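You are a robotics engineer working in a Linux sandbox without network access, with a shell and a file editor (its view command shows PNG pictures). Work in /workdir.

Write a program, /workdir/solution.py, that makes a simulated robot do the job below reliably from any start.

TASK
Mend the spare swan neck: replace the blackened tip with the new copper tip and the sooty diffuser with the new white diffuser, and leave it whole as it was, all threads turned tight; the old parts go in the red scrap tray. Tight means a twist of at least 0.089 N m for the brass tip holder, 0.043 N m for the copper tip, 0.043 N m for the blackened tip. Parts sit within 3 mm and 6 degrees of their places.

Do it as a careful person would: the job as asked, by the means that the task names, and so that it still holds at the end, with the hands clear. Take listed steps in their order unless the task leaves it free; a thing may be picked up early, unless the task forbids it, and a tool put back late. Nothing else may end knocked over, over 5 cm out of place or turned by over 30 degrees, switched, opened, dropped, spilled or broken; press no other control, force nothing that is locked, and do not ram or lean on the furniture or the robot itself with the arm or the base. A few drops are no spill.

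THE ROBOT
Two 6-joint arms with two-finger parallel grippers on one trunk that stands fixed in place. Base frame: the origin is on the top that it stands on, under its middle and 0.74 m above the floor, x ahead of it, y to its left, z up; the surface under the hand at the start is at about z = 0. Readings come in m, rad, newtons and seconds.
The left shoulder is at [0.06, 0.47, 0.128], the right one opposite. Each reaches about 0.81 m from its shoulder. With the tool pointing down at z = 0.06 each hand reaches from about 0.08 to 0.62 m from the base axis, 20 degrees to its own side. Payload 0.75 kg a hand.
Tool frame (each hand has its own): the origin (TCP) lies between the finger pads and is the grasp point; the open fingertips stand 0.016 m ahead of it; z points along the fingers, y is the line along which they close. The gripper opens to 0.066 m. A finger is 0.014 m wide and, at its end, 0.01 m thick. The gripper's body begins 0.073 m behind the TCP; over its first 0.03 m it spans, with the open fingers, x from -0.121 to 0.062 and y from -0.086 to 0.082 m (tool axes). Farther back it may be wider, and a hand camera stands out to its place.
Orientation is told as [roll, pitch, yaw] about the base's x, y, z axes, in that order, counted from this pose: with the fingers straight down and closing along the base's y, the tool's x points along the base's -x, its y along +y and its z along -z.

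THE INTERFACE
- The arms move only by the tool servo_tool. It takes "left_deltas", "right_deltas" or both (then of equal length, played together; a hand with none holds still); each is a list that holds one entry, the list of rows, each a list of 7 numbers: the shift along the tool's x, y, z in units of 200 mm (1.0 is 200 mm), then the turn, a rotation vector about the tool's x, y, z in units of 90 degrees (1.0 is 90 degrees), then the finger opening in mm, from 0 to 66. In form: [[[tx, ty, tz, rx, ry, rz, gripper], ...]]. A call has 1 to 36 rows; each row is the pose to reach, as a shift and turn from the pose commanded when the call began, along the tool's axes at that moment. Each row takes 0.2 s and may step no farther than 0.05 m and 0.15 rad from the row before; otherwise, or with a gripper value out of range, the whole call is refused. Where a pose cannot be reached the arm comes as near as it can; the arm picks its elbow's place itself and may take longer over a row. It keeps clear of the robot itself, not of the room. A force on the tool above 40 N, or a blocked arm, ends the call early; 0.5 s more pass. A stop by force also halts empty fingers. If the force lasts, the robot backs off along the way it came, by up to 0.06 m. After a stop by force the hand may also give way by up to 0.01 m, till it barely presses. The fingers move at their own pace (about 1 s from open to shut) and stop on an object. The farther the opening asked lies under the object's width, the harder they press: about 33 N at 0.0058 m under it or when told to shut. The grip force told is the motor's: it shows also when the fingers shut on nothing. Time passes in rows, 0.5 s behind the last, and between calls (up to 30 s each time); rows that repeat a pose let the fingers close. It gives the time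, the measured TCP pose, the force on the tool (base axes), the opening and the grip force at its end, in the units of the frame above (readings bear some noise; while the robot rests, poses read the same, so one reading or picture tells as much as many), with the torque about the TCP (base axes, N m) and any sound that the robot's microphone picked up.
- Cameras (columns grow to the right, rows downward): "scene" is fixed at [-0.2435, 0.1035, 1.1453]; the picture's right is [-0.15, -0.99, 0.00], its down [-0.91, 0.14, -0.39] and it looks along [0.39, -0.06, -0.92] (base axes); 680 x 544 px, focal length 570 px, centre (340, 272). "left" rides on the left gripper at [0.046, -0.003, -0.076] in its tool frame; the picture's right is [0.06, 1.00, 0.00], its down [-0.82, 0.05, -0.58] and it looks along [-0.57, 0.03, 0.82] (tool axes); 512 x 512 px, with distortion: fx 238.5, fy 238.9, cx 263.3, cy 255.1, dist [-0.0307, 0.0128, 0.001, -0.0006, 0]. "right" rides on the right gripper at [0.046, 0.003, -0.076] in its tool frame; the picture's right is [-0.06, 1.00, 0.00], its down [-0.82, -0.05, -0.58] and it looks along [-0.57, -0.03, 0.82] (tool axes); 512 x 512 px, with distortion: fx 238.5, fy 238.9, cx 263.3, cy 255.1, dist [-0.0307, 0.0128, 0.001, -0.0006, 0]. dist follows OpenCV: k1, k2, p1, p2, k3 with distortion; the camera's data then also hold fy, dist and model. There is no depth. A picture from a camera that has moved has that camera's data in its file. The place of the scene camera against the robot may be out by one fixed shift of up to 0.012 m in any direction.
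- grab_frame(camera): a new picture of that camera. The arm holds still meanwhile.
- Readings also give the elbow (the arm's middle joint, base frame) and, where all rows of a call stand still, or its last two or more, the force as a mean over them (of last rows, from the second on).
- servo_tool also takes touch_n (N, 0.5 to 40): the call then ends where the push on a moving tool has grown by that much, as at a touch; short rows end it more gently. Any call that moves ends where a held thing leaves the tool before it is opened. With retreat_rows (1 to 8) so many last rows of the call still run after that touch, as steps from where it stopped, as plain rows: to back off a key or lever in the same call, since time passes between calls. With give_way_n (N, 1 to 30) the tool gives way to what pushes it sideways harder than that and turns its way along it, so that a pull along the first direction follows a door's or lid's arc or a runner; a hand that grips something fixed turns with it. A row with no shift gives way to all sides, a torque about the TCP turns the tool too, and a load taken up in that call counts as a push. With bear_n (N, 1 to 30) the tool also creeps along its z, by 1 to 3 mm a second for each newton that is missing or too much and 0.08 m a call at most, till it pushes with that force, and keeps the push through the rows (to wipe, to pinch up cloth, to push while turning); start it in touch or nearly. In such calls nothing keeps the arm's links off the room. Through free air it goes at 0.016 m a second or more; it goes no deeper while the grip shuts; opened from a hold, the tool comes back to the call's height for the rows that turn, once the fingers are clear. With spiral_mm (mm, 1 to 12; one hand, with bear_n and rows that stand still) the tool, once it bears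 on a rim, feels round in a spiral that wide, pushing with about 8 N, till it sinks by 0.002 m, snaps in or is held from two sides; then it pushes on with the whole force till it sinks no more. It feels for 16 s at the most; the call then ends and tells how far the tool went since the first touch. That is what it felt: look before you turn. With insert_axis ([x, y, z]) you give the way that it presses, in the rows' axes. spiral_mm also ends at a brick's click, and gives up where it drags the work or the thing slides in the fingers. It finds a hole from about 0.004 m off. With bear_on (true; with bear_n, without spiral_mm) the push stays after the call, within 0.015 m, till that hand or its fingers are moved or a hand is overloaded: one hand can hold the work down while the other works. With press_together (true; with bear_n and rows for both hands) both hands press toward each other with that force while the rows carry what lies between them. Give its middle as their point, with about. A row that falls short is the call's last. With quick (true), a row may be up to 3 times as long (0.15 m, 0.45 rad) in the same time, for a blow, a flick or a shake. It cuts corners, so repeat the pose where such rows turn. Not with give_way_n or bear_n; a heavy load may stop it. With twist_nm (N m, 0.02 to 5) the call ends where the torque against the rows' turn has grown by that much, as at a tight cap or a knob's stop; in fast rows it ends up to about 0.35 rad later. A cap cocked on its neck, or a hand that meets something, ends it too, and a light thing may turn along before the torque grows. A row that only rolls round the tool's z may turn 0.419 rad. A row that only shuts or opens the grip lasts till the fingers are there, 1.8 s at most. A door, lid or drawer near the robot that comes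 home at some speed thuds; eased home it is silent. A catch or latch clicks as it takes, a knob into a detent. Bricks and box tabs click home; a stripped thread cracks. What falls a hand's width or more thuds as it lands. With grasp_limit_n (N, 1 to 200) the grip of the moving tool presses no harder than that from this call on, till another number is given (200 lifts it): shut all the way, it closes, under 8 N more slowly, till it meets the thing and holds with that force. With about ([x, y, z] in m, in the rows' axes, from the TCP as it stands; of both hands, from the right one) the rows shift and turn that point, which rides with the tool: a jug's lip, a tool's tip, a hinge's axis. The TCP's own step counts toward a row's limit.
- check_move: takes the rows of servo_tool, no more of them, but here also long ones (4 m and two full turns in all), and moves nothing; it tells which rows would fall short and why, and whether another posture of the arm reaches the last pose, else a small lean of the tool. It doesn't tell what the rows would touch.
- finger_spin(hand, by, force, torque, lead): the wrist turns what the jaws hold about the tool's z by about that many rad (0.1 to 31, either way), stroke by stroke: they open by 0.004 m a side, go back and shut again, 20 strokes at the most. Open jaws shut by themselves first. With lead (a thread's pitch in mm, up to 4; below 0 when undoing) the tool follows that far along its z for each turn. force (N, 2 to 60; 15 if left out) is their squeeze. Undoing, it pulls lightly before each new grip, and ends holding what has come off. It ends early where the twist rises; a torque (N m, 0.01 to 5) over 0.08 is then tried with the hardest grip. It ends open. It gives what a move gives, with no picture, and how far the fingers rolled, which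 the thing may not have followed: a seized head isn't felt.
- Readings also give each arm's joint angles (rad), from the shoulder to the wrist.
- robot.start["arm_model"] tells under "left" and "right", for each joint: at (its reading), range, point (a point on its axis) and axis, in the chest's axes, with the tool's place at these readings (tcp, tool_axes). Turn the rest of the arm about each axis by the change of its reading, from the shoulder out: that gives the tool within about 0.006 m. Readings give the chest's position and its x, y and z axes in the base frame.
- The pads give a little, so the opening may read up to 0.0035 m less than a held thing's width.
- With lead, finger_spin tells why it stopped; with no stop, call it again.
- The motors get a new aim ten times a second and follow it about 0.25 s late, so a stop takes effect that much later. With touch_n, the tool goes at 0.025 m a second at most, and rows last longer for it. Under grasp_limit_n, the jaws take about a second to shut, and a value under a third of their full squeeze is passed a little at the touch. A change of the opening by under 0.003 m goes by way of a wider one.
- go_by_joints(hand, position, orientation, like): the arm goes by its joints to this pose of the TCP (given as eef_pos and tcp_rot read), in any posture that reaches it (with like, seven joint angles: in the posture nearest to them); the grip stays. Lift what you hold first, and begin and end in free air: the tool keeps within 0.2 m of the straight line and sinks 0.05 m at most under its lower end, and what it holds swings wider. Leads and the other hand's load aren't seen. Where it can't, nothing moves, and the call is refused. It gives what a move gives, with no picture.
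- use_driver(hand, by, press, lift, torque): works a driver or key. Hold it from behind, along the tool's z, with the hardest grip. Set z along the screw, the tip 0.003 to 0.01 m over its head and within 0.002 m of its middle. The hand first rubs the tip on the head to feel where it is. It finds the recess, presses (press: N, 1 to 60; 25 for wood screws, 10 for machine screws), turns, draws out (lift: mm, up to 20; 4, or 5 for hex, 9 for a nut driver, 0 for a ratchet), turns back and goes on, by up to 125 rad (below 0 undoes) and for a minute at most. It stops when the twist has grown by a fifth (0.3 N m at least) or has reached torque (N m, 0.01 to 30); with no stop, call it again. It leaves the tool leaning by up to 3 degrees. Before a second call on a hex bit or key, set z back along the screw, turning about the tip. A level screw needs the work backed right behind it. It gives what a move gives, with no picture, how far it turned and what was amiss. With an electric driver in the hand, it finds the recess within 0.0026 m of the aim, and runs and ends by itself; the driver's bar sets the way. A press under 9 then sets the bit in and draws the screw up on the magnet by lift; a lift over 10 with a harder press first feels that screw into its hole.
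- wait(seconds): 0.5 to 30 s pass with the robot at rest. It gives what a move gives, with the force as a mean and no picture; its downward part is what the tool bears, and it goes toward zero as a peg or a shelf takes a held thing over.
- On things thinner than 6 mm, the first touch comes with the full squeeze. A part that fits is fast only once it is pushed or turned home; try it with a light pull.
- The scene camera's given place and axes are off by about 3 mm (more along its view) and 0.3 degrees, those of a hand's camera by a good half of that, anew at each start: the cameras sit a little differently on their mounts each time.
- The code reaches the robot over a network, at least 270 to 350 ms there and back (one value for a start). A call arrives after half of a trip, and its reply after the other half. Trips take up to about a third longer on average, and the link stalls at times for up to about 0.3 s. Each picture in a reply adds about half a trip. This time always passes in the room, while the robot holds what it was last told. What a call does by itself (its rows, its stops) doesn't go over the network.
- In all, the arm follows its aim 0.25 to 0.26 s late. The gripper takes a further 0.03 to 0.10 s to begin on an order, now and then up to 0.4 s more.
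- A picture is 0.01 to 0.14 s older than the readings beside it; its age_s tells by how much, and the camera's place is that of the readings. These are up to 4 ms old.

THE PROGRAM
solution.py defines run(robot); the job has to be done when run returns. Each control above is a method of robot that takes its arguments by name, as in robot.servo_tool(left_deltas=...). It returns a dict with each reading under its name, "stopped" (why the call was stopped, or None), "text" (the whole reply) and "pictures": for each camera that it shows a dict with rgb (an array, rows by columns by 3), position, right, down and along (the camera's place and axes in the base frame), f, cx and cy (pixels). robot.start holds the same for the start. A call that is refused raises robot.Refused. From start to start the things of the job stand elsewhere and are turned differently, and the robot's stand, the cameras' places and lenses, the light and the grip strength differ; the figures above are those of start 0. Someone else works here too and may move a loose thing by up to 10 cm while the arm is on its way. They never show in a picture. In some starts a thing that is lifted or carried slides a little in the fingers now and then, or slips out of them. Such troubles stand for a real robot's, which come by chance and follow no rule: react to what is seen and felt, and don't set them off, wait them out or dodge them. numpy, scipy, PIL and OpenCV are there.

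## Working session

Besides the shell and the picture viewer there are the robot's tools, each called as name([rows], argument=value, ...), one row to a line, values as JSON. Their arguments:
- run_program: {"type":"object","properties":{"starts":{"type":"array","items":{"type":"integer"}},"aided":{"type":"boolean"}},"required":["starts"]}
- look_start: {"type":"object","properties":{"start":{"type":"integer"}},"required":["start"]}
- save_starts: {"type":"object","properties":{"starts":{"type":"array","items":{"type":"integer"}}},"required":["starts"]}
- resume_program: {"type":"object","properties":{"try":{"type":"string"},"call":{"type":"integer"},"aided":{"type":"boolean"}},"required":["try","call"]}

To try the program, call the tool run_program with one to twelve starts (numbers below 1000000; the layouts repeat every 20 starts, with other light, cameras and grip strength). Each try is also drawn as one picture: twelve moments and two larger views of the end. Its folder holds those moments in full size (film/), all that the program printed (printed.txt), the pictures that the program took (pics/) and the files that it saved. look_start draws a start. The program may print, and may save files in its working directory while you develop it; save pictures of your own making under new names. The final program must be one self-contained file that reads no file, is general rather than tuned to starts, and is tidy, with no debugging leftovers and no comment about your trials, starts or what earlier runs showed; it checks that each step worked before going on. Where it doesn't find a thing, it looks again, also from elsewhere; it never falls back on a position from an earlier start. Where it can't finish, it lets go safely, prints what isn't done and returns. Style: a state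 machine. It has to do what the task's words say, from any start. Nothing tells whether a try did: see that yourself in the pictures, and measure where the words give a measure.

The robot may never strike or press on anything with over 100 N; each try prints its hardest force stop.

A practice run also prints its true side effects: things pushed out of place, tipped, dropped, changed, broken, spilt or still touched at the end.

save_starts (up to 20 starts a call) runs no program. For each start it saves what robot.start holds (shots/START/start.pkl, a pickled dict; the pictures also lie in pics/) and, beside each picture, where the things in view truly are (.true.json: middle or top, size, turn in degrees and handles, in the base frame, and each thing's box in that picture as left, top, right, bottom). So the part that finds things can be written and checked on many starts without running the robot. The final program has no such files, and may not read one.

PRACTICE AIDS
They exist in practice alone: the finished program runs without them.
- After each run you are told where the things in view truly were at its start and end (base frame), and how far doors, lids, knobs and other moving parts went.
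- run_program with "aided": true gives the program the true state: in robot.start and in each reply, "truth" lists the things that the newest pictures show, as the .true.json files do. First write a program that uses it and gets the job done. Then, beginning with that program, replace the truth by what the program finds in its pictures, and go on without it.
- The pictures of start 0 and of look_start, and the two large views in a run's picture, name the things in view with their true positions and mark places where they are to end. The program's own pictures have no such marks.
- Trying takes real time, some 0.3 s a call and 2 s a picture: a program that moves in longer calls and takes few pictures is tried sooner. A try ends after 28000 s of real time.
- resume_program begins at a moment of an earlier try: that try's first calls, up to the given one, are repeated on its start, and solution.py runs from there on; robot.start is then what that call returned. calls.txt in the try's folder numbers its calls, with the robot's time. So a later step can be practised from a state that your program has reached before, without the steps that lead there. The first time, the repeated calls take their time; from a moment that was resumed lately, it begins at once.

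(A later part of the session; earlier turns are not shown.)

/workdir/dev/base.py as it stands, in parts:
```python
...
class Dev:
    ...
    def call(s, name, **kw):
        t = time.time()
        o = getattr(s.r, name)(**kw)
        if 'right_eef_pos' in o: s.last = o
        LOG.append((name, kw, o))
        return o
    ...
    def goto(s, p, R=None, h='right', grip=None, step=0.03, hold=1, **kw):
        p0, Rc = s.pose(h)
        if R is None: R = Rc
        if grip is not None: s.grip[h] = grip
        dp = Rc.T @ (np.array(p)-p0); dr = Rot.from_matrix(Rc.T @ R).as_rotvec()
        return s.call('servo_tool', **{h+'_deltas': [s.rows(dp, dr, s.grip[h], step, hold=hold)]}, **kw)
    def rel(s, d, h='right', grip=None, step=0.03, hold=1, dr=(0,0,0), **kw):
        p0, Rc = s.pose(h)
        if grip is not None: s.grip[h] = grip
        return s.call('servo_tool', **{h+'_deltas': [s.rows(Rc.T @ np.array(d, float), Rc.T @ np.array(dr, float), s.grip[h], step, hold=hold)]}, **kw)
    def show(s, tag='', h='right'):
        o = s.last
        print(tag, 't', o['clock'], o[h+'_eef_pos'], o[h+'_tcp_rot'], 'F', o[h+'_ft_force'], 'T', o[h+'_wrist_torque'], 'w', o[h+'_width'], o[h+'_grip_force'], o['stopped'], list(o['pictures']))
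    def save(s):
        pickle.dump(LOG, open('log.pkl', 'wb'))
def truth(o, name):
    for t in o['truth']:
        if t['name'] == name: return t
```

View /workdir/v/m.png

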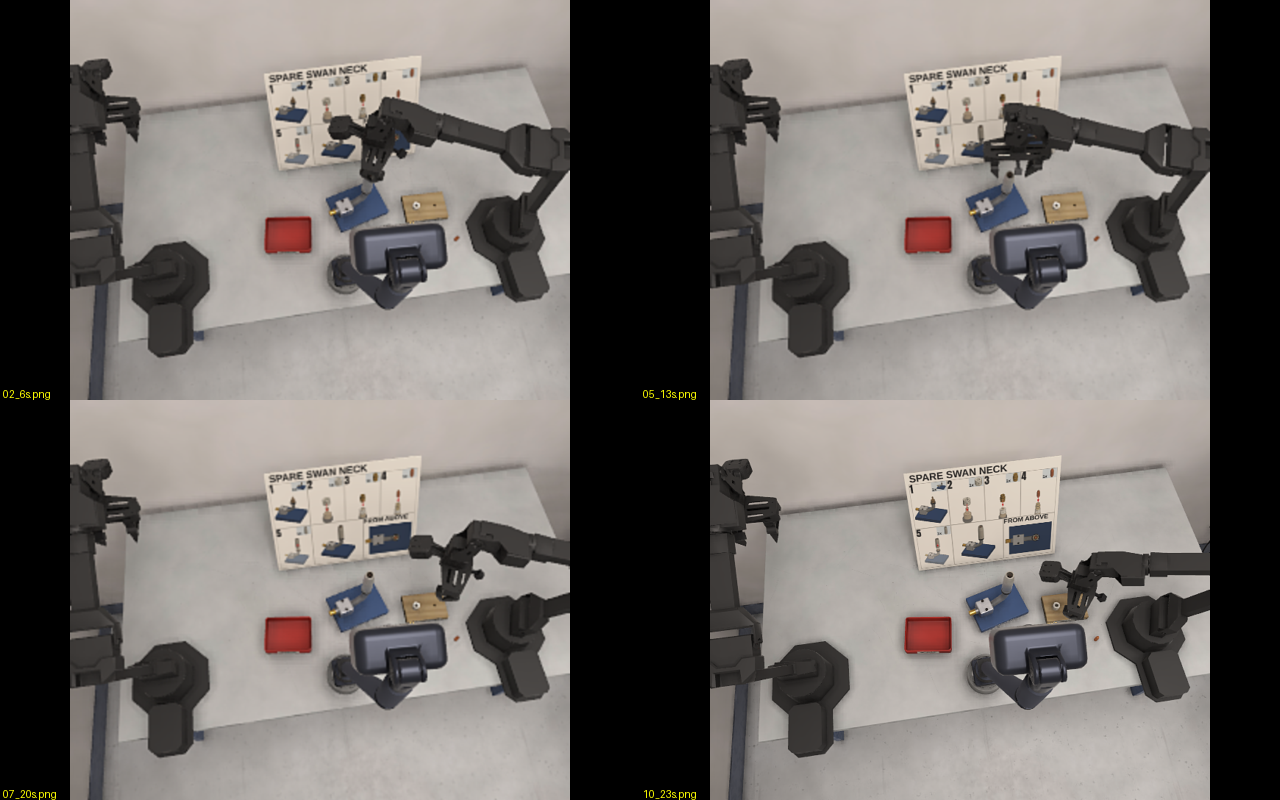

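View /workdir/v/m2.png

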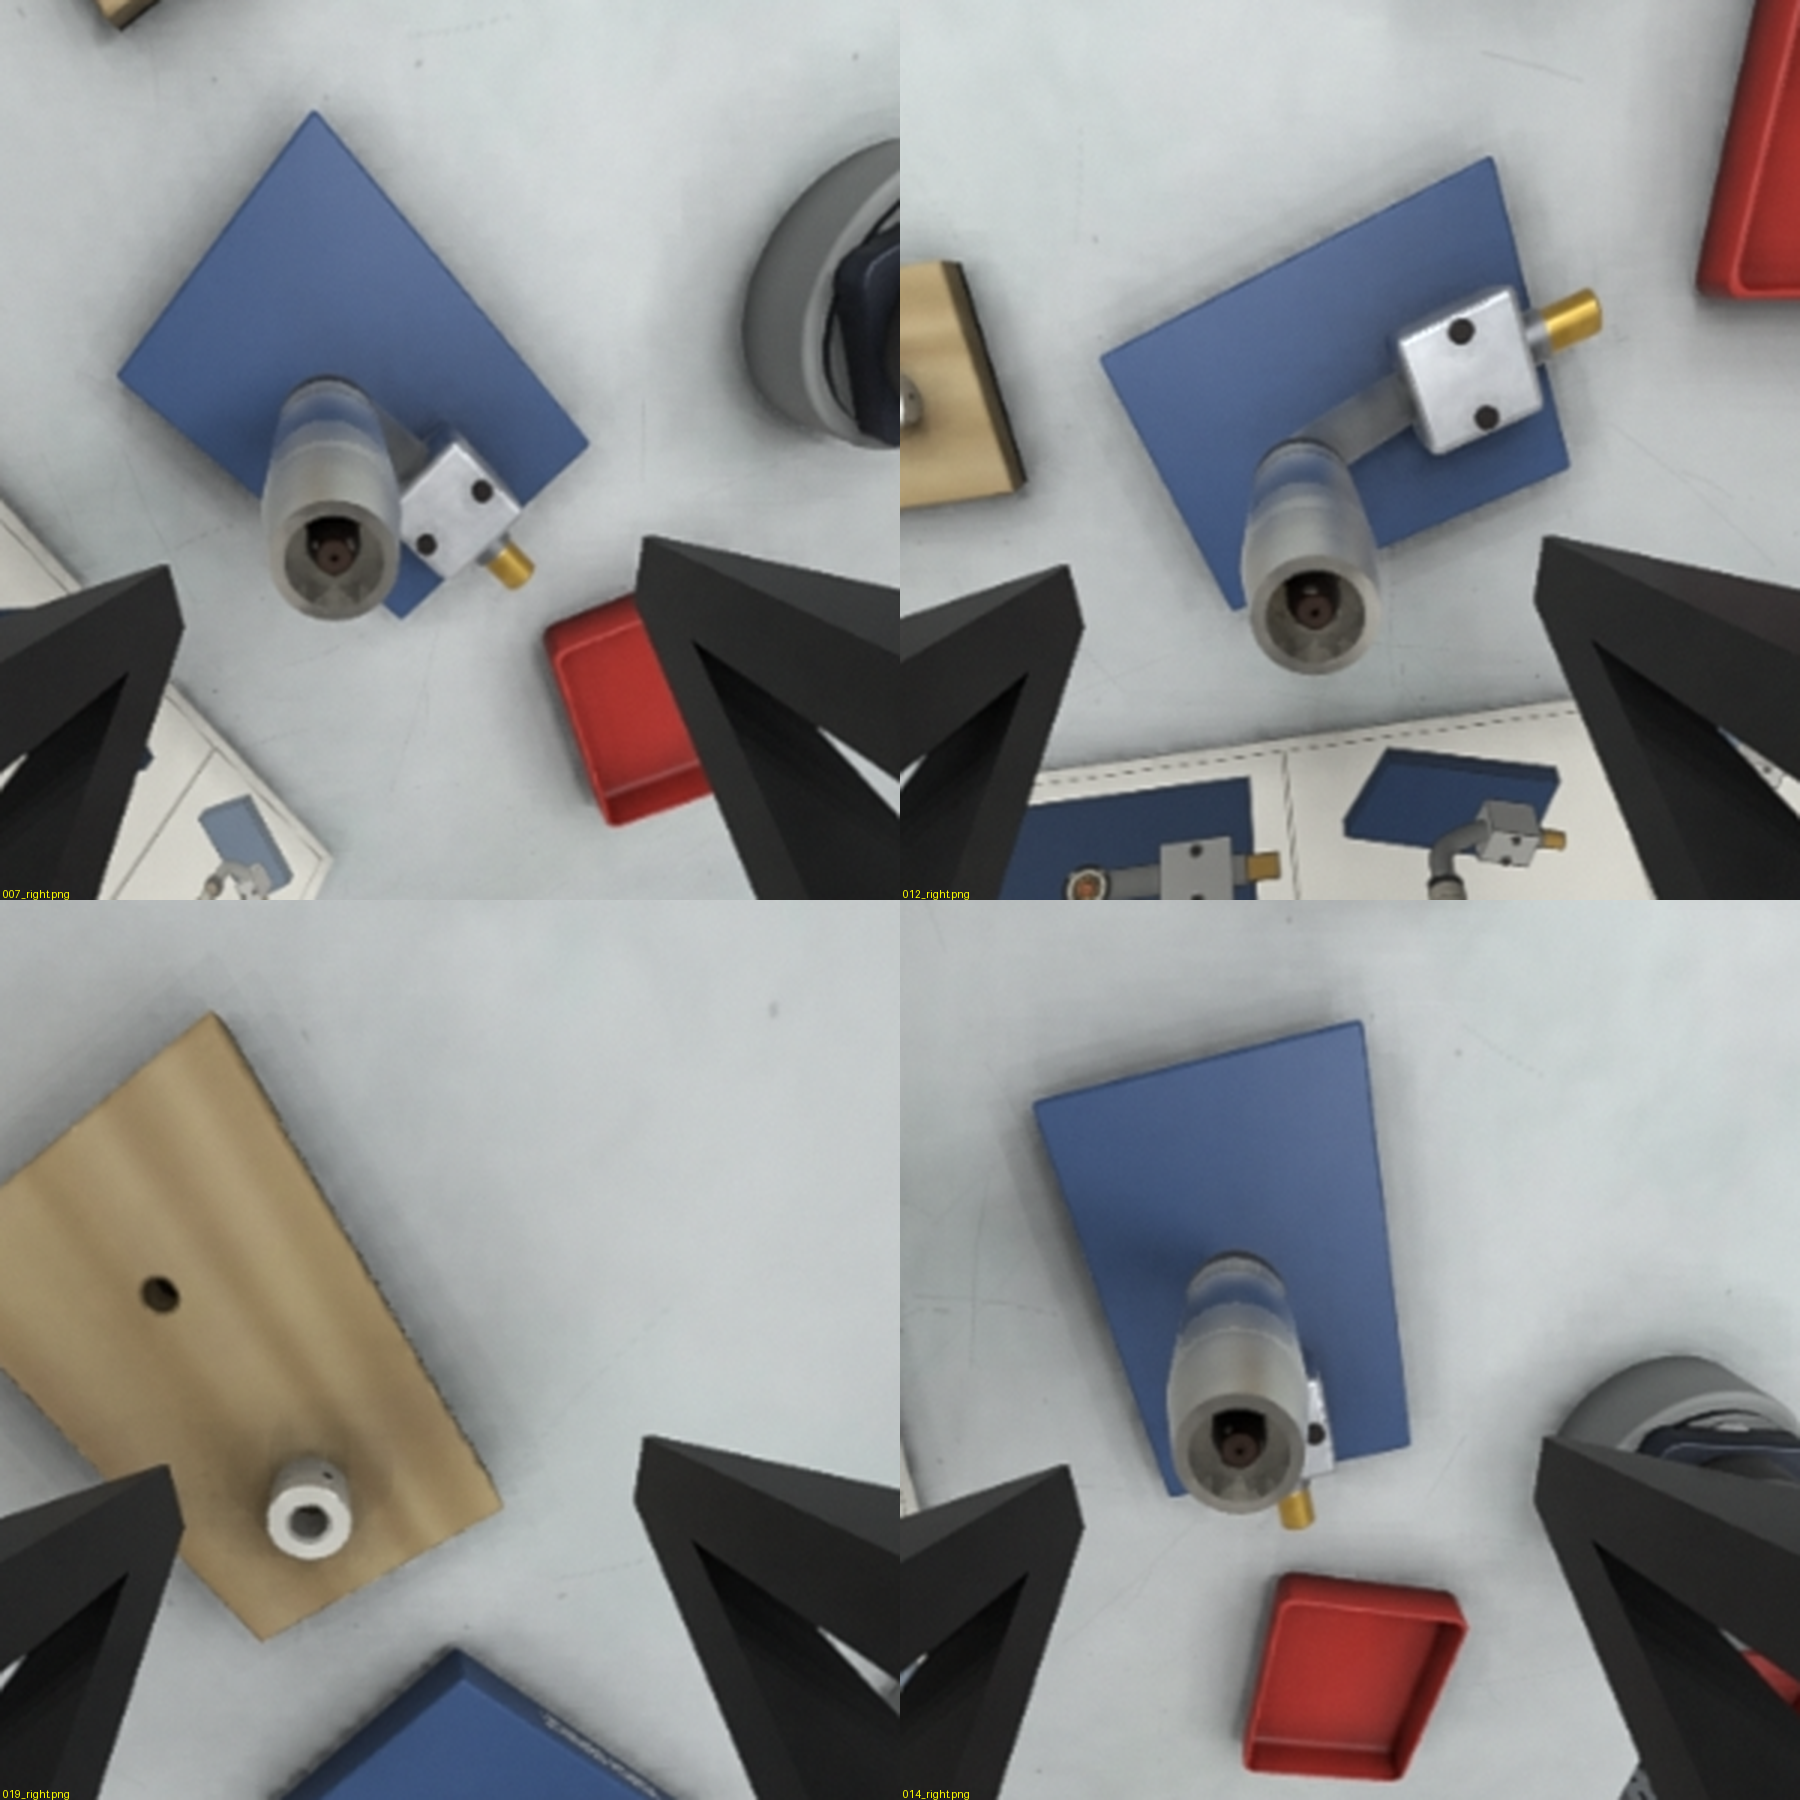

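```bash
cd /workdir; cat > dev/geo.py <<'EOF'
import numpy as np, cv2, pickle
from scipy.spatial.transform import Rotation as Rot
from scipy.optimize import least_squares
from scipy.ndimage import map_coordinates
R0 = np.diag([-1., 1., -1.])
def rpy2R(rpy): return Rot.from_euler('xyz', rpy).as_matrix() @ R0
def T_(R,p):
    T=np.eye(4);T[:3,:3]=R;T[:3,3]=p;return T
def Rz(a): return Rot.from_rotvec([0,0,a]).as_matrix()
def orth(M):
    u,_,v=np.linalg.svd(M);return u@v
def camT(p): return T_(orth(np.stack([p['right'],p['down'],p['along']],1)),p['position'])
def proj(p,T,X):
    X=np.atleast_2d(X);c=(X-T[:3,3])@T[:3,:3]
    x=c[:,0]/c[:,2];y=c[:,1]/c[:,2]
    if 'dist' in p:
        k1,k2,p1,p2,k3=p['dist'];r=x*x+y*y;s=1+k1*r+k2*r*r+k3*r**3
        x,y=x*s+2*p1*x*y+p2*(r+2*x*x),y*s+p1*(r+2*y*y)+2*p2*x*y
    return np.stack([p['f']*x+p['cx'],p.get('fy',p['f'])*y+p['cy']],1)
def ray(p,T,uv):
    uv=np.atleast_2d(uv).astype(float)
    K=np.array([[p['f'],0,p['cx']],[0,p.get('fy',p['f']),p['cy']],[0,0,1]])
    n=cv2.undistortPoints(uv[:,None],K,np.array(p.get('dist',np.zeros(5)),float))[:,0]
    return np.c_[n,np.ones(len(n))]@T[:3,:3].T
def onz(p,T,uv,z):
    d=ray(p,T,uv);return T[:3,3]+d*((z-T[2,3])/d[:,2])[:,None]
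def pics(log,cam='right'):
    out=[];last=None
    for i,(n,kw,o) in enumerate(log):
        if 'right_eef_pos' in o: last=o
        if cam in o['pictures']: out.append((i,o['pictures'][cam],last,o.get('truth')))
    return out
def toolT(o,h='right'): return T_(rpy2R(o[h+'_tcp_rot']),o[h+'_eef_pos'])
def dT(x): return T_(Rot.from_rotvec(x[3:6]).as_matrix(),x[:3])
EOF
cat > dev/t1.py <<'EOF'
from geo import *
np.set_printoptions(precision=4,suppress=True,linewidth=200)
log=pickle.load(open('../runs/003_start0/log.pkl','rb'))
H=T_(Rz(np.radians(-75)),[0.2,-0.087,0])
ims=[]
for i,p,o,tr in pics(log)[1:]:
    T=camT(p)
    print(i,(np.linalg.inv(toolT(o))@T)[:3].ravel())
    im=p['rgb'].copy()
    P=np.array([[-.095,-.055,.018],[.055,-.055,.018],[.055,.055,.018],[-.095,.055,.018]])@H[:3,:3].T+H[:3,3]
    cv2.polylines(im,[np.round(proj(p,T,P)).astype(np.int32)],True,(255,0,0))
    for z in (0.112,0.196):
        a=np.linspace(0,6.28,30);P=np.c_[0.2+0.013*np.cos(a),-0.087+0.013*np.sin(a),0*a+z]
        cv2.polylines(im,[np.round(proj(p,T,P)).astype(np.int32)],True,(0,255,0))
    ims.append(im[:400,60:460])
cv2.imwrite('../v/m.png',np.vstack([np.hstack(ims[:4]),np.hstack(ims[4:])])[...,::-1])
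EOF
cd dev; python3 t1.py
```

```text
2 [-0.0562 -0.8155 -0.5761  0.0459  0.9984 -0.046  -0.0324  0.0039 -0.0001 -0.577   0.8168 -0.0756]
4 [-0.059  -0.8167 -0.5741  0.0458  0.9983 -0.0472 -0.0354  0.0045  0.0018 -0.5752  0.818  -0.076 ]
6 [-0.0589 -0.8169 -0.5738  0.0458  0.9983 -0.0483 -0.0338  0.0039 -0.0001 -0.5747  0.8183 -0.0759]
8 [-0.0588 -0.817  -0.5737  0.0466  0.9983 -0.0479 -0.0341  0.0042  0.0004 -0.5747  0.8184 -0.0762]
10 [-0.0582 -0.8166 -0.5743  0.0475  0.9983 -0.0475 -0.0338  0.0037  0.0003 -0.5753  0.818  -0.076 ]
12 [-0.0603 -0.816  -0.5749  0.0453  0.9982 -0.0488 -0.0354  0.0036  0.0008 -0.576   0.8175 -0.076 ]
14 [-0.0598 -0.8169 -0.5736  0.0457  0.9982 -0.0482 -0.0353  0.0042  0.0012 -0.5747  0.8183 -0.076 ]
16 [-0.0603 -0.8165 -0.5743  0.0459  0.9982 -0.0491 -0.035   0.0038  0.0004 -0.5753  0.8179 -0.076 ]
```

View /workdir/v/m.png

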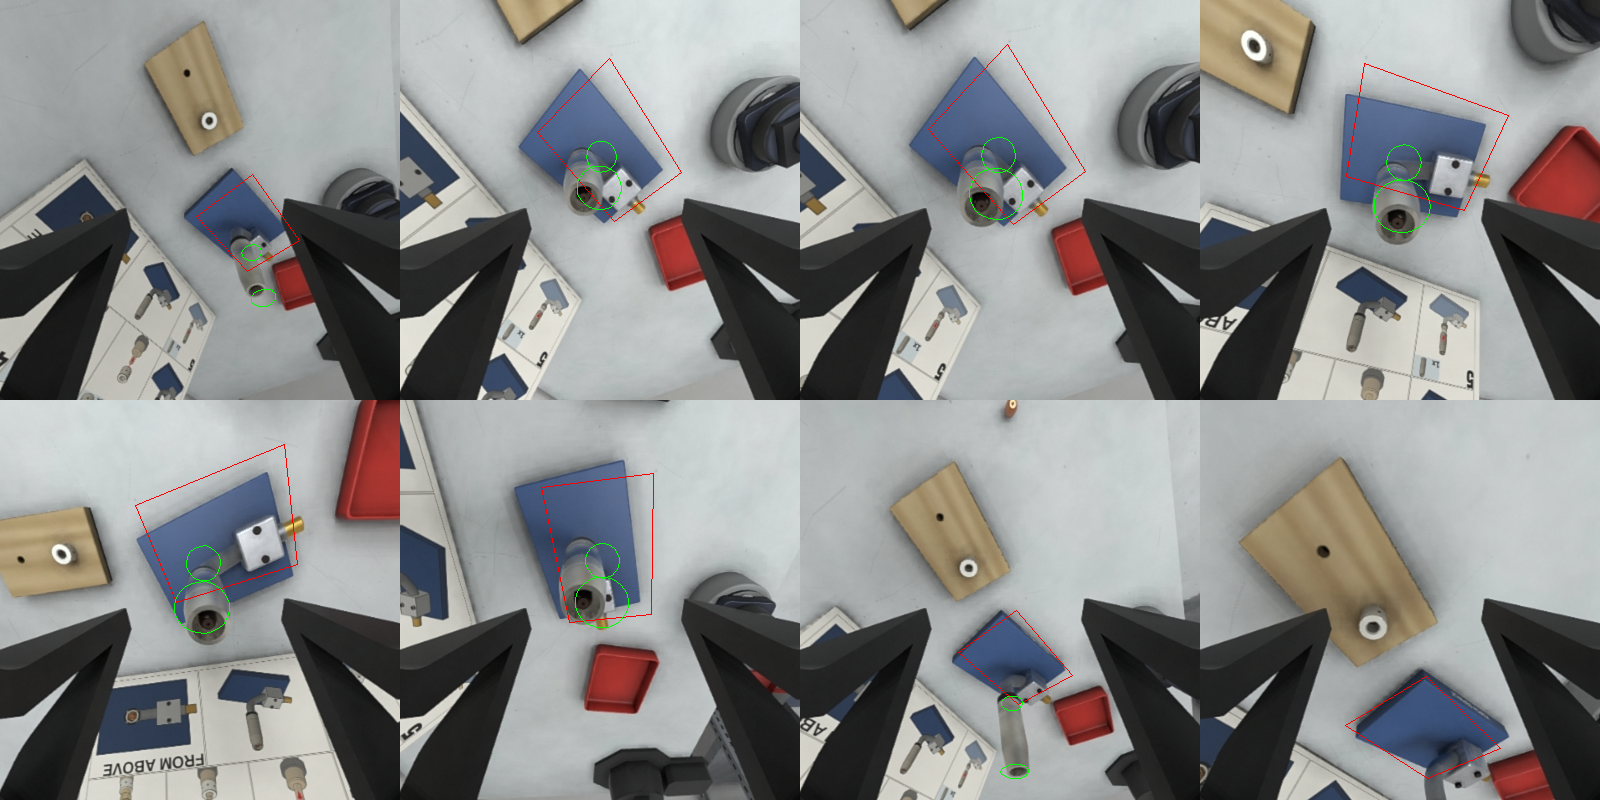

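```bash
cd /workdir/dev; cat > fit.py <<'EOF'
from geo import *
PLATE=(np.array([-.095,-.055,0]),np.array([.055,.055,.018]))
BOARD=(np.array([-.06,-.04,0]),np.array([.06,.04,.02]))
def blue_mask(rgb):
    f=cv2.GaussianBlur(rgb.astype(np.float32),(0,0),0.8)+4
    s=f.sum(2); 
    wb=np.median((f/s[...,None])[s>np.percentile(s,60)],0)*3
    f=f/wb
    return (f[...,2]>1.3*f[...,0])&(f[...,2]>1.13*f[...,1])&(f[...,2]>35)
def wood_mask(rgb):
    f=cv2.GaussianBlur(rgb.astype(np.float32),(0,0),0.8)+4
    s=f.sum(2); 
    wb=np.median((f/s[...,None])[s>np.percentile(s,60)],0)*3
    f=f/wb
    return (f[...,0]>1.3*f[...,2])&(f[...,1]>1.15*f[...,2])&(f[...,1]>.7*f[...,0])&(f[...,0]>25)
def sil_edges(box,c):
    lo,hi=box;E=[]
    for a in range(3):
        b,d=[k for k in range(3) if k!=a]
        for sb in (0,1):
            for sd in (0,1):
                fb=(c[b]>hi[b]) if sb else (c[b]<lo[b]);fd=(c[d]>hi[d]) if sd else (c[d]<lo[d])
                if fb!=fd:
                    A=lo.copy();A[b]=box[sb][b];A[d]=box[sd][d];B=A.copy();B[a]=hi[a];E.append((A,B))
    return E
def sil_samples(p,T,box,gap=3):
    X=[];D=[]
    for A,B in sil_edges(box,T[:3,3]):
        u=proj(p,T,[A,B]);n=int(min(200,np.linalg.norm(u[0]-u[1])/gap))
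        if n<3: continue
        t=(np.arange(1,n-1)+.5)/n
        X.append(A+t[:,None]*(B-A));D.append(np.tile((B-A)/np.linalg.norm(B-A),(len(t),1)))
    X=np.vstack(X);D=np.vstack(D)
    u=proj(p,T,X);t=proj(p,T,X+1e-4*D)-u;n=t[:,::-1]*[1,-1];n/=np.linalg.norm(n,axis=1)[:,None]
    c=proj(p,T,(box[0]+box[1])/2)
    n*=np.sign(((u-c)*n).sum(1))[:,None]
    return X,u,n
def samp(img,uv):
    uv=uv.astype(np.float32)
    return cv2.remap(img,uv[...,0],uv[...,1],cv2.INTER_LINEAR,borderMode=cv2.BORDER_REPLICATE)
def coarse(p,T,box,mask):
    n,lab,st,cen=cv2.connectedComponentsWithStats(mask.astype(np.uint8))
    C=np.array([[box[i][0],box[j][1],box[k][2]] for i in(0,1) for j in(0,1) for k in(0,1)])
    hull=cv2.convexHull(proj(p,T,C).astype(np.float32));m=np.zeros(mask.shape,np.uint8);cv2.fillConvexPoly(m,hull.astype(np.int32),1)
    ov=np.bincount(lab[m>0],minlength=n);ov[0]=0
    k=ov.argmax();M=lab==k
    pts=np.vstack([c[:,0] for c in cv2.findContours(M.astype(np.uint8),cv2.RETR_EXTERNAL,cv2.CHAIN_APPROX_NONE)[0]]).astype(np.float32)
    h=cv2.convexHull(pts)
    pts=np.array([q for q in pts[::2] if cv2.pointPolygonTest(h,(float(q[0]),float(q[1])),True)<1.5 and 1<q.min() and q.max()<510])
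    def res(x):
        h=cv2.convexHull(proj(p,T@dT(x),C).astype(np.float32),returnPoints=False)[:,0]
        u=proj(p,T@dT(x),C)[h];e=np.roll(u,-1,0)-u;nn=e[:,::-1]*[1,-1]/np.linalg.norm(e,axis=1)[:,None]
        d=((pts[:,None]-u[None])*nn[None]).sum(2).max(1)
        return np.r_[d,x[:3]/.004,x[3:]/.03]
    x=least_squares(res,np.zeros(6),loss='soft_l1',x_scale=[.01]*3+[.03]*3).x
    return T@dT(x)
def edge_find(img,u,n,w,mask):
    s=np.arange(-w-4,w+4.01,.5)
    uv=u[:,None]+s[None,:,None]*n[:,None]
    pr=samp(img,uv);mk=samp(mask.astype(np.float32),uv)
    g=pr[...,0] if mask.mean()<0 else pr.mean(2)
    d=np.zeros_like(g);d[:,2:-2]=g[:,4:]-g[:,:-4];d[:,:7]=0;d[:,-7:]=0
    k=d.argmax(1);r=np.arange(len(u))[:,None]
    win=g[r,np.clip(k[:,None]+np.arange(-6,7),0,len(s)-1)]
    ins=mk[r,np.clip(k[:,None]+np.arange(-7,-3),0,len(s)-1)].mean(1);out=mk[r,np.clip(k[:,None]+np.arange(4,8),0,len(s)-1)].mean(1)
    dd=np.maximum(np.diff(win,axis=1),0)**2
    off=(dd*np.arange(-5.5,6)).sum(1)/(dd.sum(1)+1e-9)*.5+s[k]
    ok=(ins>.7)&(out<.3)&(d.max(1)>12)&(u.min(1)>6)&(u.max(1)<505)
    return off,ok
def refine(p,T,box,mask,ws=(4,2,2)):
    img=p['rgb'].astype(np.float32)
    for w in ws:
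        X,u,n=sil_samples(p,T,box,2);off,ok=edge_find(img,u,n,w,mask)
        X,q,n=X[ok],(u+off[:,None]*n)[ok],n[ok]
        f=lambda x:((proj(p,T@dT(x),X)-q)*n).sum(1)
        r=least_squares(lambda x:np.r_[f(x),x[:3]/.1,x[3:]/.5],np.zeros(6),loss='cauchy',f_scale=.25,x_scale=[.01]*3+[.03]*3)
        T=T@dT(r.x)
    return T,X,q,n,f(r.x)
EOF
cat > t2.py <<'EOF'
from fit import *
import sys
np.set_printoptions(precision=4,suppress=True,linewidth=200)
log=pickle.load(open('../runs/003_start0/log.pkl','rb'))
H=T_(Rz(np.radians(-75)),[0.2,-0.087,0])
ims=[]
for i,p,o,tr in pics(log)[1:]:
    T0=np.linalg.inv(H)@camT(p);m=blue_mask(p['rgb'])
    T=coarse(p,T0,PLATE,m);T,X,q,n,r=refine(p,T,PLATE,m)
    A=H@T;B=camT(p)
    print(i,len(r),np.median(abs(r)).round(3),(A[:3,3]-B[:3,3])*1000,np.degrees(Rot.from_matrix(A[:3,:3]@B[:3,:3].T).as_rotvec()))
    im=cv2.resize(p['rgb'],None,fx=2,fy=2,interpolation=cv2.INTER_CUBIC)
    for a in q: cv2.circle(im,tuple(np.round(a*2+.5).astype(int)),0,(255,0,0))
    for z,rr in ((0.112,.014),(0.196,.0105)):
        a=np.linspace(0,6.28,30);P=np.c_[rr*np.cos(a),rr*np.sin(a),0*a+z]
        cv2.polylines(im,[np.round(proj(p,T,P)*2+.5).astype(np.int32)],True,(0,255,0))
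    ims.append(im[80:580,280:780] if i<14 else im[380:880,280:780])
cv2.imwrite('../v/m.png',np.vstack([np.hstack(ims[:4]),np.hstack(ims[4:])])[...,::-1])
EOF
python3 t2.py
```

```text
2 103 0.075 [-3.9958 -8.4436 -0.8976] [ 3.5847  4.5076 -4.3452]
4 160 0.075 [ -2.201  -16.0686  -3.1674] [ 4.0814  5.0452 -4.9431]
6 174 0.076 [ -3.2601 -13.374   -1.6786] [ 3.7315  4.9917 -5.4146]
8 180 0.096 [-3.1232 -5.1578  3.1275] [ 2.6414  4.6923 -5.5556]
10 187 0.081 [-0.6725 -0.5231  5.8683] [ 2.008   4.6992 -5.5036]
12 169 0.107 [ -3.6371 -13.8708  -4.0032] [ 3.398   4.9401 -5.4776]
14 105 0.07 [-12.1488  -7.1439   1.0504] [ 2.5277  4.3998 -5.4236]
16 104 0.06 [-12.4574  -4.8381   1.3611] [ 2.0575  3.9806 -7.8729]
```

View /workdir/v/m.png

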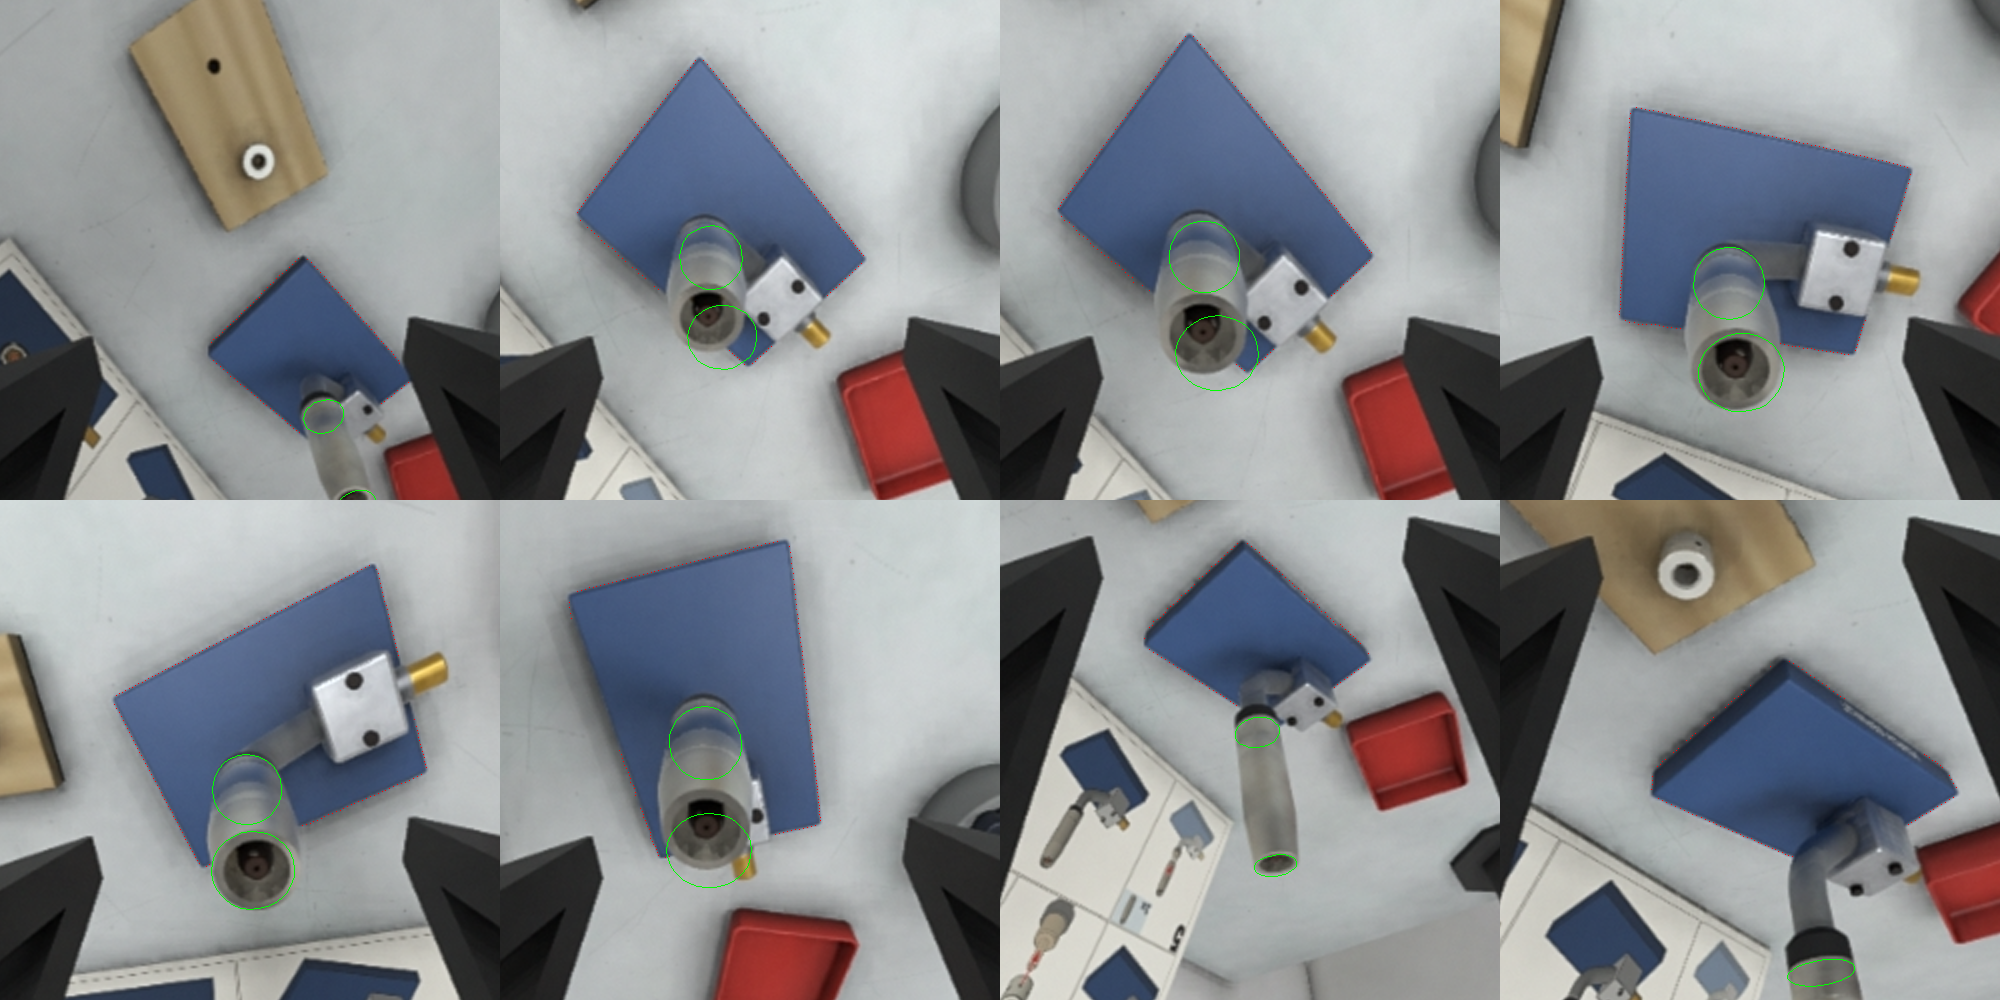

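```bash
cd /workdir; cat dev/base.py - > solution.py <<'EOF'
def run(robot):
    d = Dev(robot)
    sh = np.array(truth(robot.start, 'nickel gas shroud')['centre'])
    def R(yaw, pitch=0, roll=0): return rpy2R([roll, pitch, yaw])
    def pic():
        d.call('wait', seconds=0.5); d.call('grab_frame', camera='right')
    d.goto([sh[0], sh[1]-0.15, 0.30], R(1.2))
    d.goto([sh[0], sh[1], 0.24], R(1.2)); d.show('arr')
    for i in range(4):
        d.call('wait', seconds=1.0); d.show('wait')
    pic()
    for ax in range(3):
        for sg in (1, -1):
            for i in range(6):
                v = np.zeros(3); v[ax] = sg*0.001
                d.rel(v, hold=0); d.show(f'step {ax} {sg}'); print('     ', d.last['right_joint angles'])
            pic()
    rng = np.random.default_rng(0)
    for yaw in (1.2, 0.6, 0.0, -0.6, 0.3, 0.9, 1.5, 2.1, 2.7, 3.1, 1.8):
        for k in range(2):
            off = rng.uniform(-1, 1, 3)*[0.03, 0.04, 0.02]
            d.goto(np.array([sh[0]-0.01, sh[1]-0.02, 0.255])+off, R(yaw, *rng.uniform(-.1, .1, 2))); pic()
    for p in ([0.18, -0.2, 0.25], [0.18, -0.25, 0.2], [0.15, -0.25, 0.14], [0.18, -0.27, 0.1],[0.22, -0.27, 0.1]):
        for yaw in (1.2, 0.6):
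            d.goto(p, R(yaw)); pic()
    d.save()
EOF
```

```text
(no output)
```

run_program(starts=[0,2], aided=true)

```text
start 0: the program ran to its end; ended at 176 s after 152 calls; force stops 0; side effects: none; picture: runs/004_start0/film.png
truly, at the start (base frame, m): swan neck holder middle [0.193, -0.061, 0.075], turned -75.0 degrees; white diffuser middle [0.162, -0.232, 0.028], turned -92.0 degrees; copper tip middle [0.055, -0.324, 0.015], turned 25.0 degrees; nickel gas shroud middle [0.2, -0.087, 0.154], turned -75.0 degrees; red scrap tray top [0.135, 0.139, 0.004], turned -98.0 degrees; spares board middle [0.162, -0.26, 0.013], turned -92.0 degrees
truly, at the end (base frame, m): swan neck holder middle [0.193, -0.061, 0.075], turned -75.0 degrees; white diffuser middle [0.162, -0.232, 0.028], turned -92.0 degrees; copper tip middle [0.055, -0.324, 0.015], turned 25.0 degrees; nickel gas shroud middle [0.2, -0.087, 0.154], turned -75.0 degrees; red scrap tray top [0.135, 0.139, 0.004], turned -98.0 degrees; spares board middle [0.162, -0.26, 0.013], turned -92.0 degrees; neck leaflet middle [0.44, -0.066, 0.133], turned -90.0 degrees; red scrap tray middle [0.135, 0.139, 0.014], turned -98.0 degrees
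.2334] [-0.004, 0.016, 1.203] F [1.1, 2.6, 1.5] T [-0.07, -0.05, -0.03] w 0.0661 0.1 None []
      [1.229, 0.192, 0.0, 1.306, -0.003, 1.662, 0.024]
step 1 -1 t 43.3 [0.1981, -0.0837, 0.2315] [-0.005, 0.023, 1.202] F [1.6, 3.6, 1.0] T [-0.05, 0.01, 0.0] w 0.0661 0.1 None []
      [1.229, 0.192, 0.0, 1.312, -0.003, 1.662, 0.024]
step 2 1 t 46.0 [0.1981, -0.084, 0.2313] [-0.005, 0.023, 1.202] F [1.1, 0.2, -0.7] T [0.01, -0.03, 0.02] w 0.0661 0.1 None []
      [1.229, 0.19, 0.0, 1.314, -0.003, 1.66, 0.024]
step 2 1 t 47.0 [0.1981, -0.0841, 0.2314] [-0.005, 0.023, 1.202] F [-0.5, 1.4, -0.5] T [0.11, -0.02, -0.01] w 0.0661 0.1 None []
      [1.229, 0.19, 0.0, 1.314, -0.003, 1.662, 0.024]
step 2 1 t 48.0 [0.1978, -0.0848, 0.2316] [-0.005, 0.026, 1.203] F [0.4, 0.8, -0.1] T [0.08, -0.04, 0.0] w 0.0661 0.1 None []
      [1.229, 0.19, 0.0, 1.314, -0.003, 1.665, 0.024]
step 2 1 t 49.0 [0.1978, -0.0848, 0.2318] [-0.005, 0.026, 1.203] F [0.2, 0.8, -0.1] T [0.11, -0.01, 0.0] w 0.0661 0.1 None []
      [1.229, 0.19, 0.0, 1.314, -0.003, 1.665, 0.024]
step 2 1 t 50.0 [0.1978, -0.085, 0.232] [-0.005, 0.026, 1.203] F [0.4, -1.2, -1.1] T [0.1, -0.02, 0.04] w 0.0661 0.1 None []
      [1.229, 0.19, 0.0, 1.312, -0.003, 1.667, 0.024]
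step 2 1 t 50.9 [0.1976, -0.0855, 0.2338] [-0.005, 0.03, 1.203] F [-0.2, -2.4, -1.6] T [0.14, -0.07, 0.0] w 0.0661 0.1 None []
      [1.229, 0.19, 0.0, 1.309, -0.003, 1.674, 0.024]
step 2 -1 t 53.6 [0.198, -0.0855, 0.2345] [-0.005, 0.026, 1.203] F [0.0, 1.1, -0.5] T [0.01, 0.03, 0.01] w 0.0661 0.1 None []
      [1.229, 0.188, 0.0, 1.306, -0.003, 1.674, 0.024]
step 2 -1 t 54.6 [0.198, -0.0855, 0.2346] [-0.005, 0.026, 1.203] F [0.7, 1.9, 1.2] T [-0.07, 0.0, -0.03] w 0.0661 0.1 None []
      [1.229, 0.188, 0.0, 1.306, -0.003, 1.674, 0.024]
step 2 -1 t 55.6 [0.1981, -0.0847, 0.2346] [-0.004, 0.023, 1.202] F [0.6, 1.6, 1.7] T [-0.06, 0.03, 0.02] w 0.0661 0.0 None []
      [1.229, 0.188, 0.0, 1.306, -0.003, 1.669, 0.024]
step 2 -1 t 56.6 [0.1983, -0.0844, 0.234] [-0.004, 0.021, 1.202] F [2.0, 3.1, 2.4] T [-0.1, 0.05, 0.04] w 0.0661 0.0 None []
      [1.229, 0.188, 0.0, 1.309, -0.003, 1.665, 0.024]
step 2 -1 t 57.6 [0.1982, -0.0845, 0.2339] [-0.004, 0.021, 1.202] F [1.1, 3.2, 2.3] T [-0.08, 0.01, -0.03] w 0.0661 0.0 None []
      [1.229, 0.188, 0.0, 1.309, -0.003, 1.665, 0.024]
step 2 -1 t 58.6 [0.1983, -0.0843, 0.2337] [-0.004, 0.019, 1.202] F [1.0, 2.3, 2.7] T [-0.06, 0.04, 0.02] w 0.0661 0.0 None []
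      [1.229, 0.188, 0.0, 1.311, -0.003, 1.663, 0.024]

start 2: the program ran to its end; ended at 188 s after 152 calls; force stops 0; side effects: none; picture: runs/004_start2/film.png
truly, at the start (base frame, m): swan neck holder middle [0.197, -0.062, 0.075], turned -143.0 degrees; white diffuser middle [0.168, -0.227, 0.028], turned -92.0 degrees; copper tip middle [0.087, -0.198, 0.015], turned -148.0 degrees; nickel gas shroud middle [0.176, -0.078, 0.154], turned -143.0 degrees; blackened tip middle [0.176, -0.078, 0.179], turned -143.0 degrees; red scrap tray top [0.137, 0.149, 0.004], turned -69.0 degrees; spares board middle [0.167, -0.255, 0.013], turned -92.0 degrees; neck leaflet middle [0.449, -0.071, 0.133], turned -101.0 degrees
truly, at the end (base frame, m): swan neck holder middle [0.197, -0.062, 0.075], turned -143.0 degrees; white diffuser middle [0.168, -0.227, 0.028], turned -92.0 degrees; copper tip middle [0.087, -0.198, 0.015], turned -148.0 degrees; nickel gas shroud middle [0.176, -0.078, 0.154], turned -143.0 degrees; blackened tip middle [0.176, -0.078, 0.179], turned -143.0 degrees; red scrap tray top [0.137, 0.149, 0.004], turned -69.0 degrees; spares board middle [0.167, -0.255, 0.013], turned -92.0 degrees; neck leaflet middle [0.449, -0.071, 0.133], turned -101.0 degrees; red scrap tray middle [0.137, 0.149, 0.014], turned -69.0 degrees
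331] [-0.004, 0.017, 1.204] F [0.3, 2.4, 1.5] T [-0.01, -0.03, -0.04] w 0.066 0.0 None []
      [1.29, 0.199, 0.0, 1.297, -0.003, 1.665, 0.084]
step 1 -1 t 46.3 [0.1752, -0.0738, 0.2324] [-0.005, 0.021, 1.204] F [1.4, 3.6, 1.3] T [-0.13, 0.01, -0.05] w 0.066 0.1 None []
      [1.29, 0.199, 0.0, 1.299, -0.003, 1.665, 0.084]
step 2 1 t 49.3 [0.1753, -0.0742, 0.2321] [-0.005, 0.021, 1.202] F [0.9, 2.6, 1.1] T [-0.05, -0.02, 0.0] w 0.066 0.1 None []
      [1.288, 0.199, 0.0, 1.302, -0.002, 1.665, 0.084]
step 2 1 t 50.4 [0.1753, -0.0742, 0.2321] [-0.005, 0.021, 1.202] F [-0.8, 0.9, 0.1] T [0.04, -0.02, 0.02] w 0.066 0.1 None []
      [1.288, 0.199, 0.0, 1.302, -0.002, 1.663, 0.084]
step 2 1 t 51.5 [0.1753, -0.0743, 0.2322] [-0.005, 0.021, 1.202] F [-0.2, -0.5, -1.2] T [0.1, -0.04, 0.01] w 0.066 0.0 None []
      [1.288, 0.197, 0.0, 1.302, -0.002, 1.665, 0.084]
step 2 1 t 52.6 [0.1749, -0.0748, 0.2326] [-0.005, 0.024, 1.202] F [0.2, -1.4, -1.8] T [0.09, -0.03, -0.01] w 0.066 0.1 None []
      [1.288, 0.197, 0.0, 1.3, -0.002, 1.669, 0.084]
step 2 1 t 53.7 [0.1753, -0.0748, 0.2342] [-0.005, 0.023, 1.202] F [-0.9, -1.7, -2.8] T [0.1, -0.03, -0.04] w 0.066 0.0 None []
      [1.288, 0.197, 0.0, 1.295, -0.002, 1.672, 0.084]
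step 2 1 t 54.7 [0.1753, -0.0748, 0.2351] [-0.005, 0.023, 1.202] F [-1.3, -1.8, -2.2] T [0.1, -0.09, -0.01] w 0.066 0.0 None []
      [1.288, 0.197, 0.0, 1.293, -0.002, 1.676, 0.084]
step 2 -1 t 57.7 [0.1754, -0.0748, 0.2361] [-0.003, 0.021, 1.202] F [0.3, -1.0, -0.3] T [0.02, -0.02, 0.02] w 0.066 0.0 None []
      [1.288, 0.197, 0.0, 1.29, -0.002, 1.677, 0.084]
step 2 -1 t 58.8 [0.1755, -0.0748, 0.2362] [-0.003, 0.021, 1.202] F [0.3, 1.3, 0.6] T [-0.07, 0.01, 0.0] w 0.066 0.0 None []
      [1.288, 0.197, 0.0, 1.29, -0.002, 1.677, 0.084]
step 2 -1 t 59.9 [0.1755, -0.0748, 0.2361] [-0.003, 0.021, 1.202] F [0.7, 1.7, 1.8] T [-0.14, 0.01, 0.0] w 0.066 0.1 None []
      [1.288, 0.197, 0.0, 1.29, -0.002, 1.677, 0.084]
step 2 -1 t 61.0 [0.1758, -0.0747, 0.2341] [-0.003, 0.021, 1.202] F [0.4, 2.4, 1.3] T [-0.09, 0.06, -0.01] w 0.066 0.1 None []
      [1.288, 0.197, 0.0, 1.297, -0.002, 1.669, 0.084]
step 2 -1 t 62.1 [0.1758, -0.0748, 0.2339] [-0.003, 0.021, 1.202] F [0.4, 2.7, 1.0] T [-0.11, 0.02, 0.02] w 0.066 0.1 None []
      [1.288, 0.195, 0.0, 1.299, -0.002, 1.669, 0.084]
step 2 -1 t 63.1 [0.1755, -0.0747, 0.2326] [-0.003, 0.021, 1.202] F [0.5, 1.7, 0.6] T [-0.09, 0.04, -0.02] w 0.066 0.0 None []
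      [1.288, 0.195, 0.0, 1.302, -0.002, 1.665, 0.084]
```

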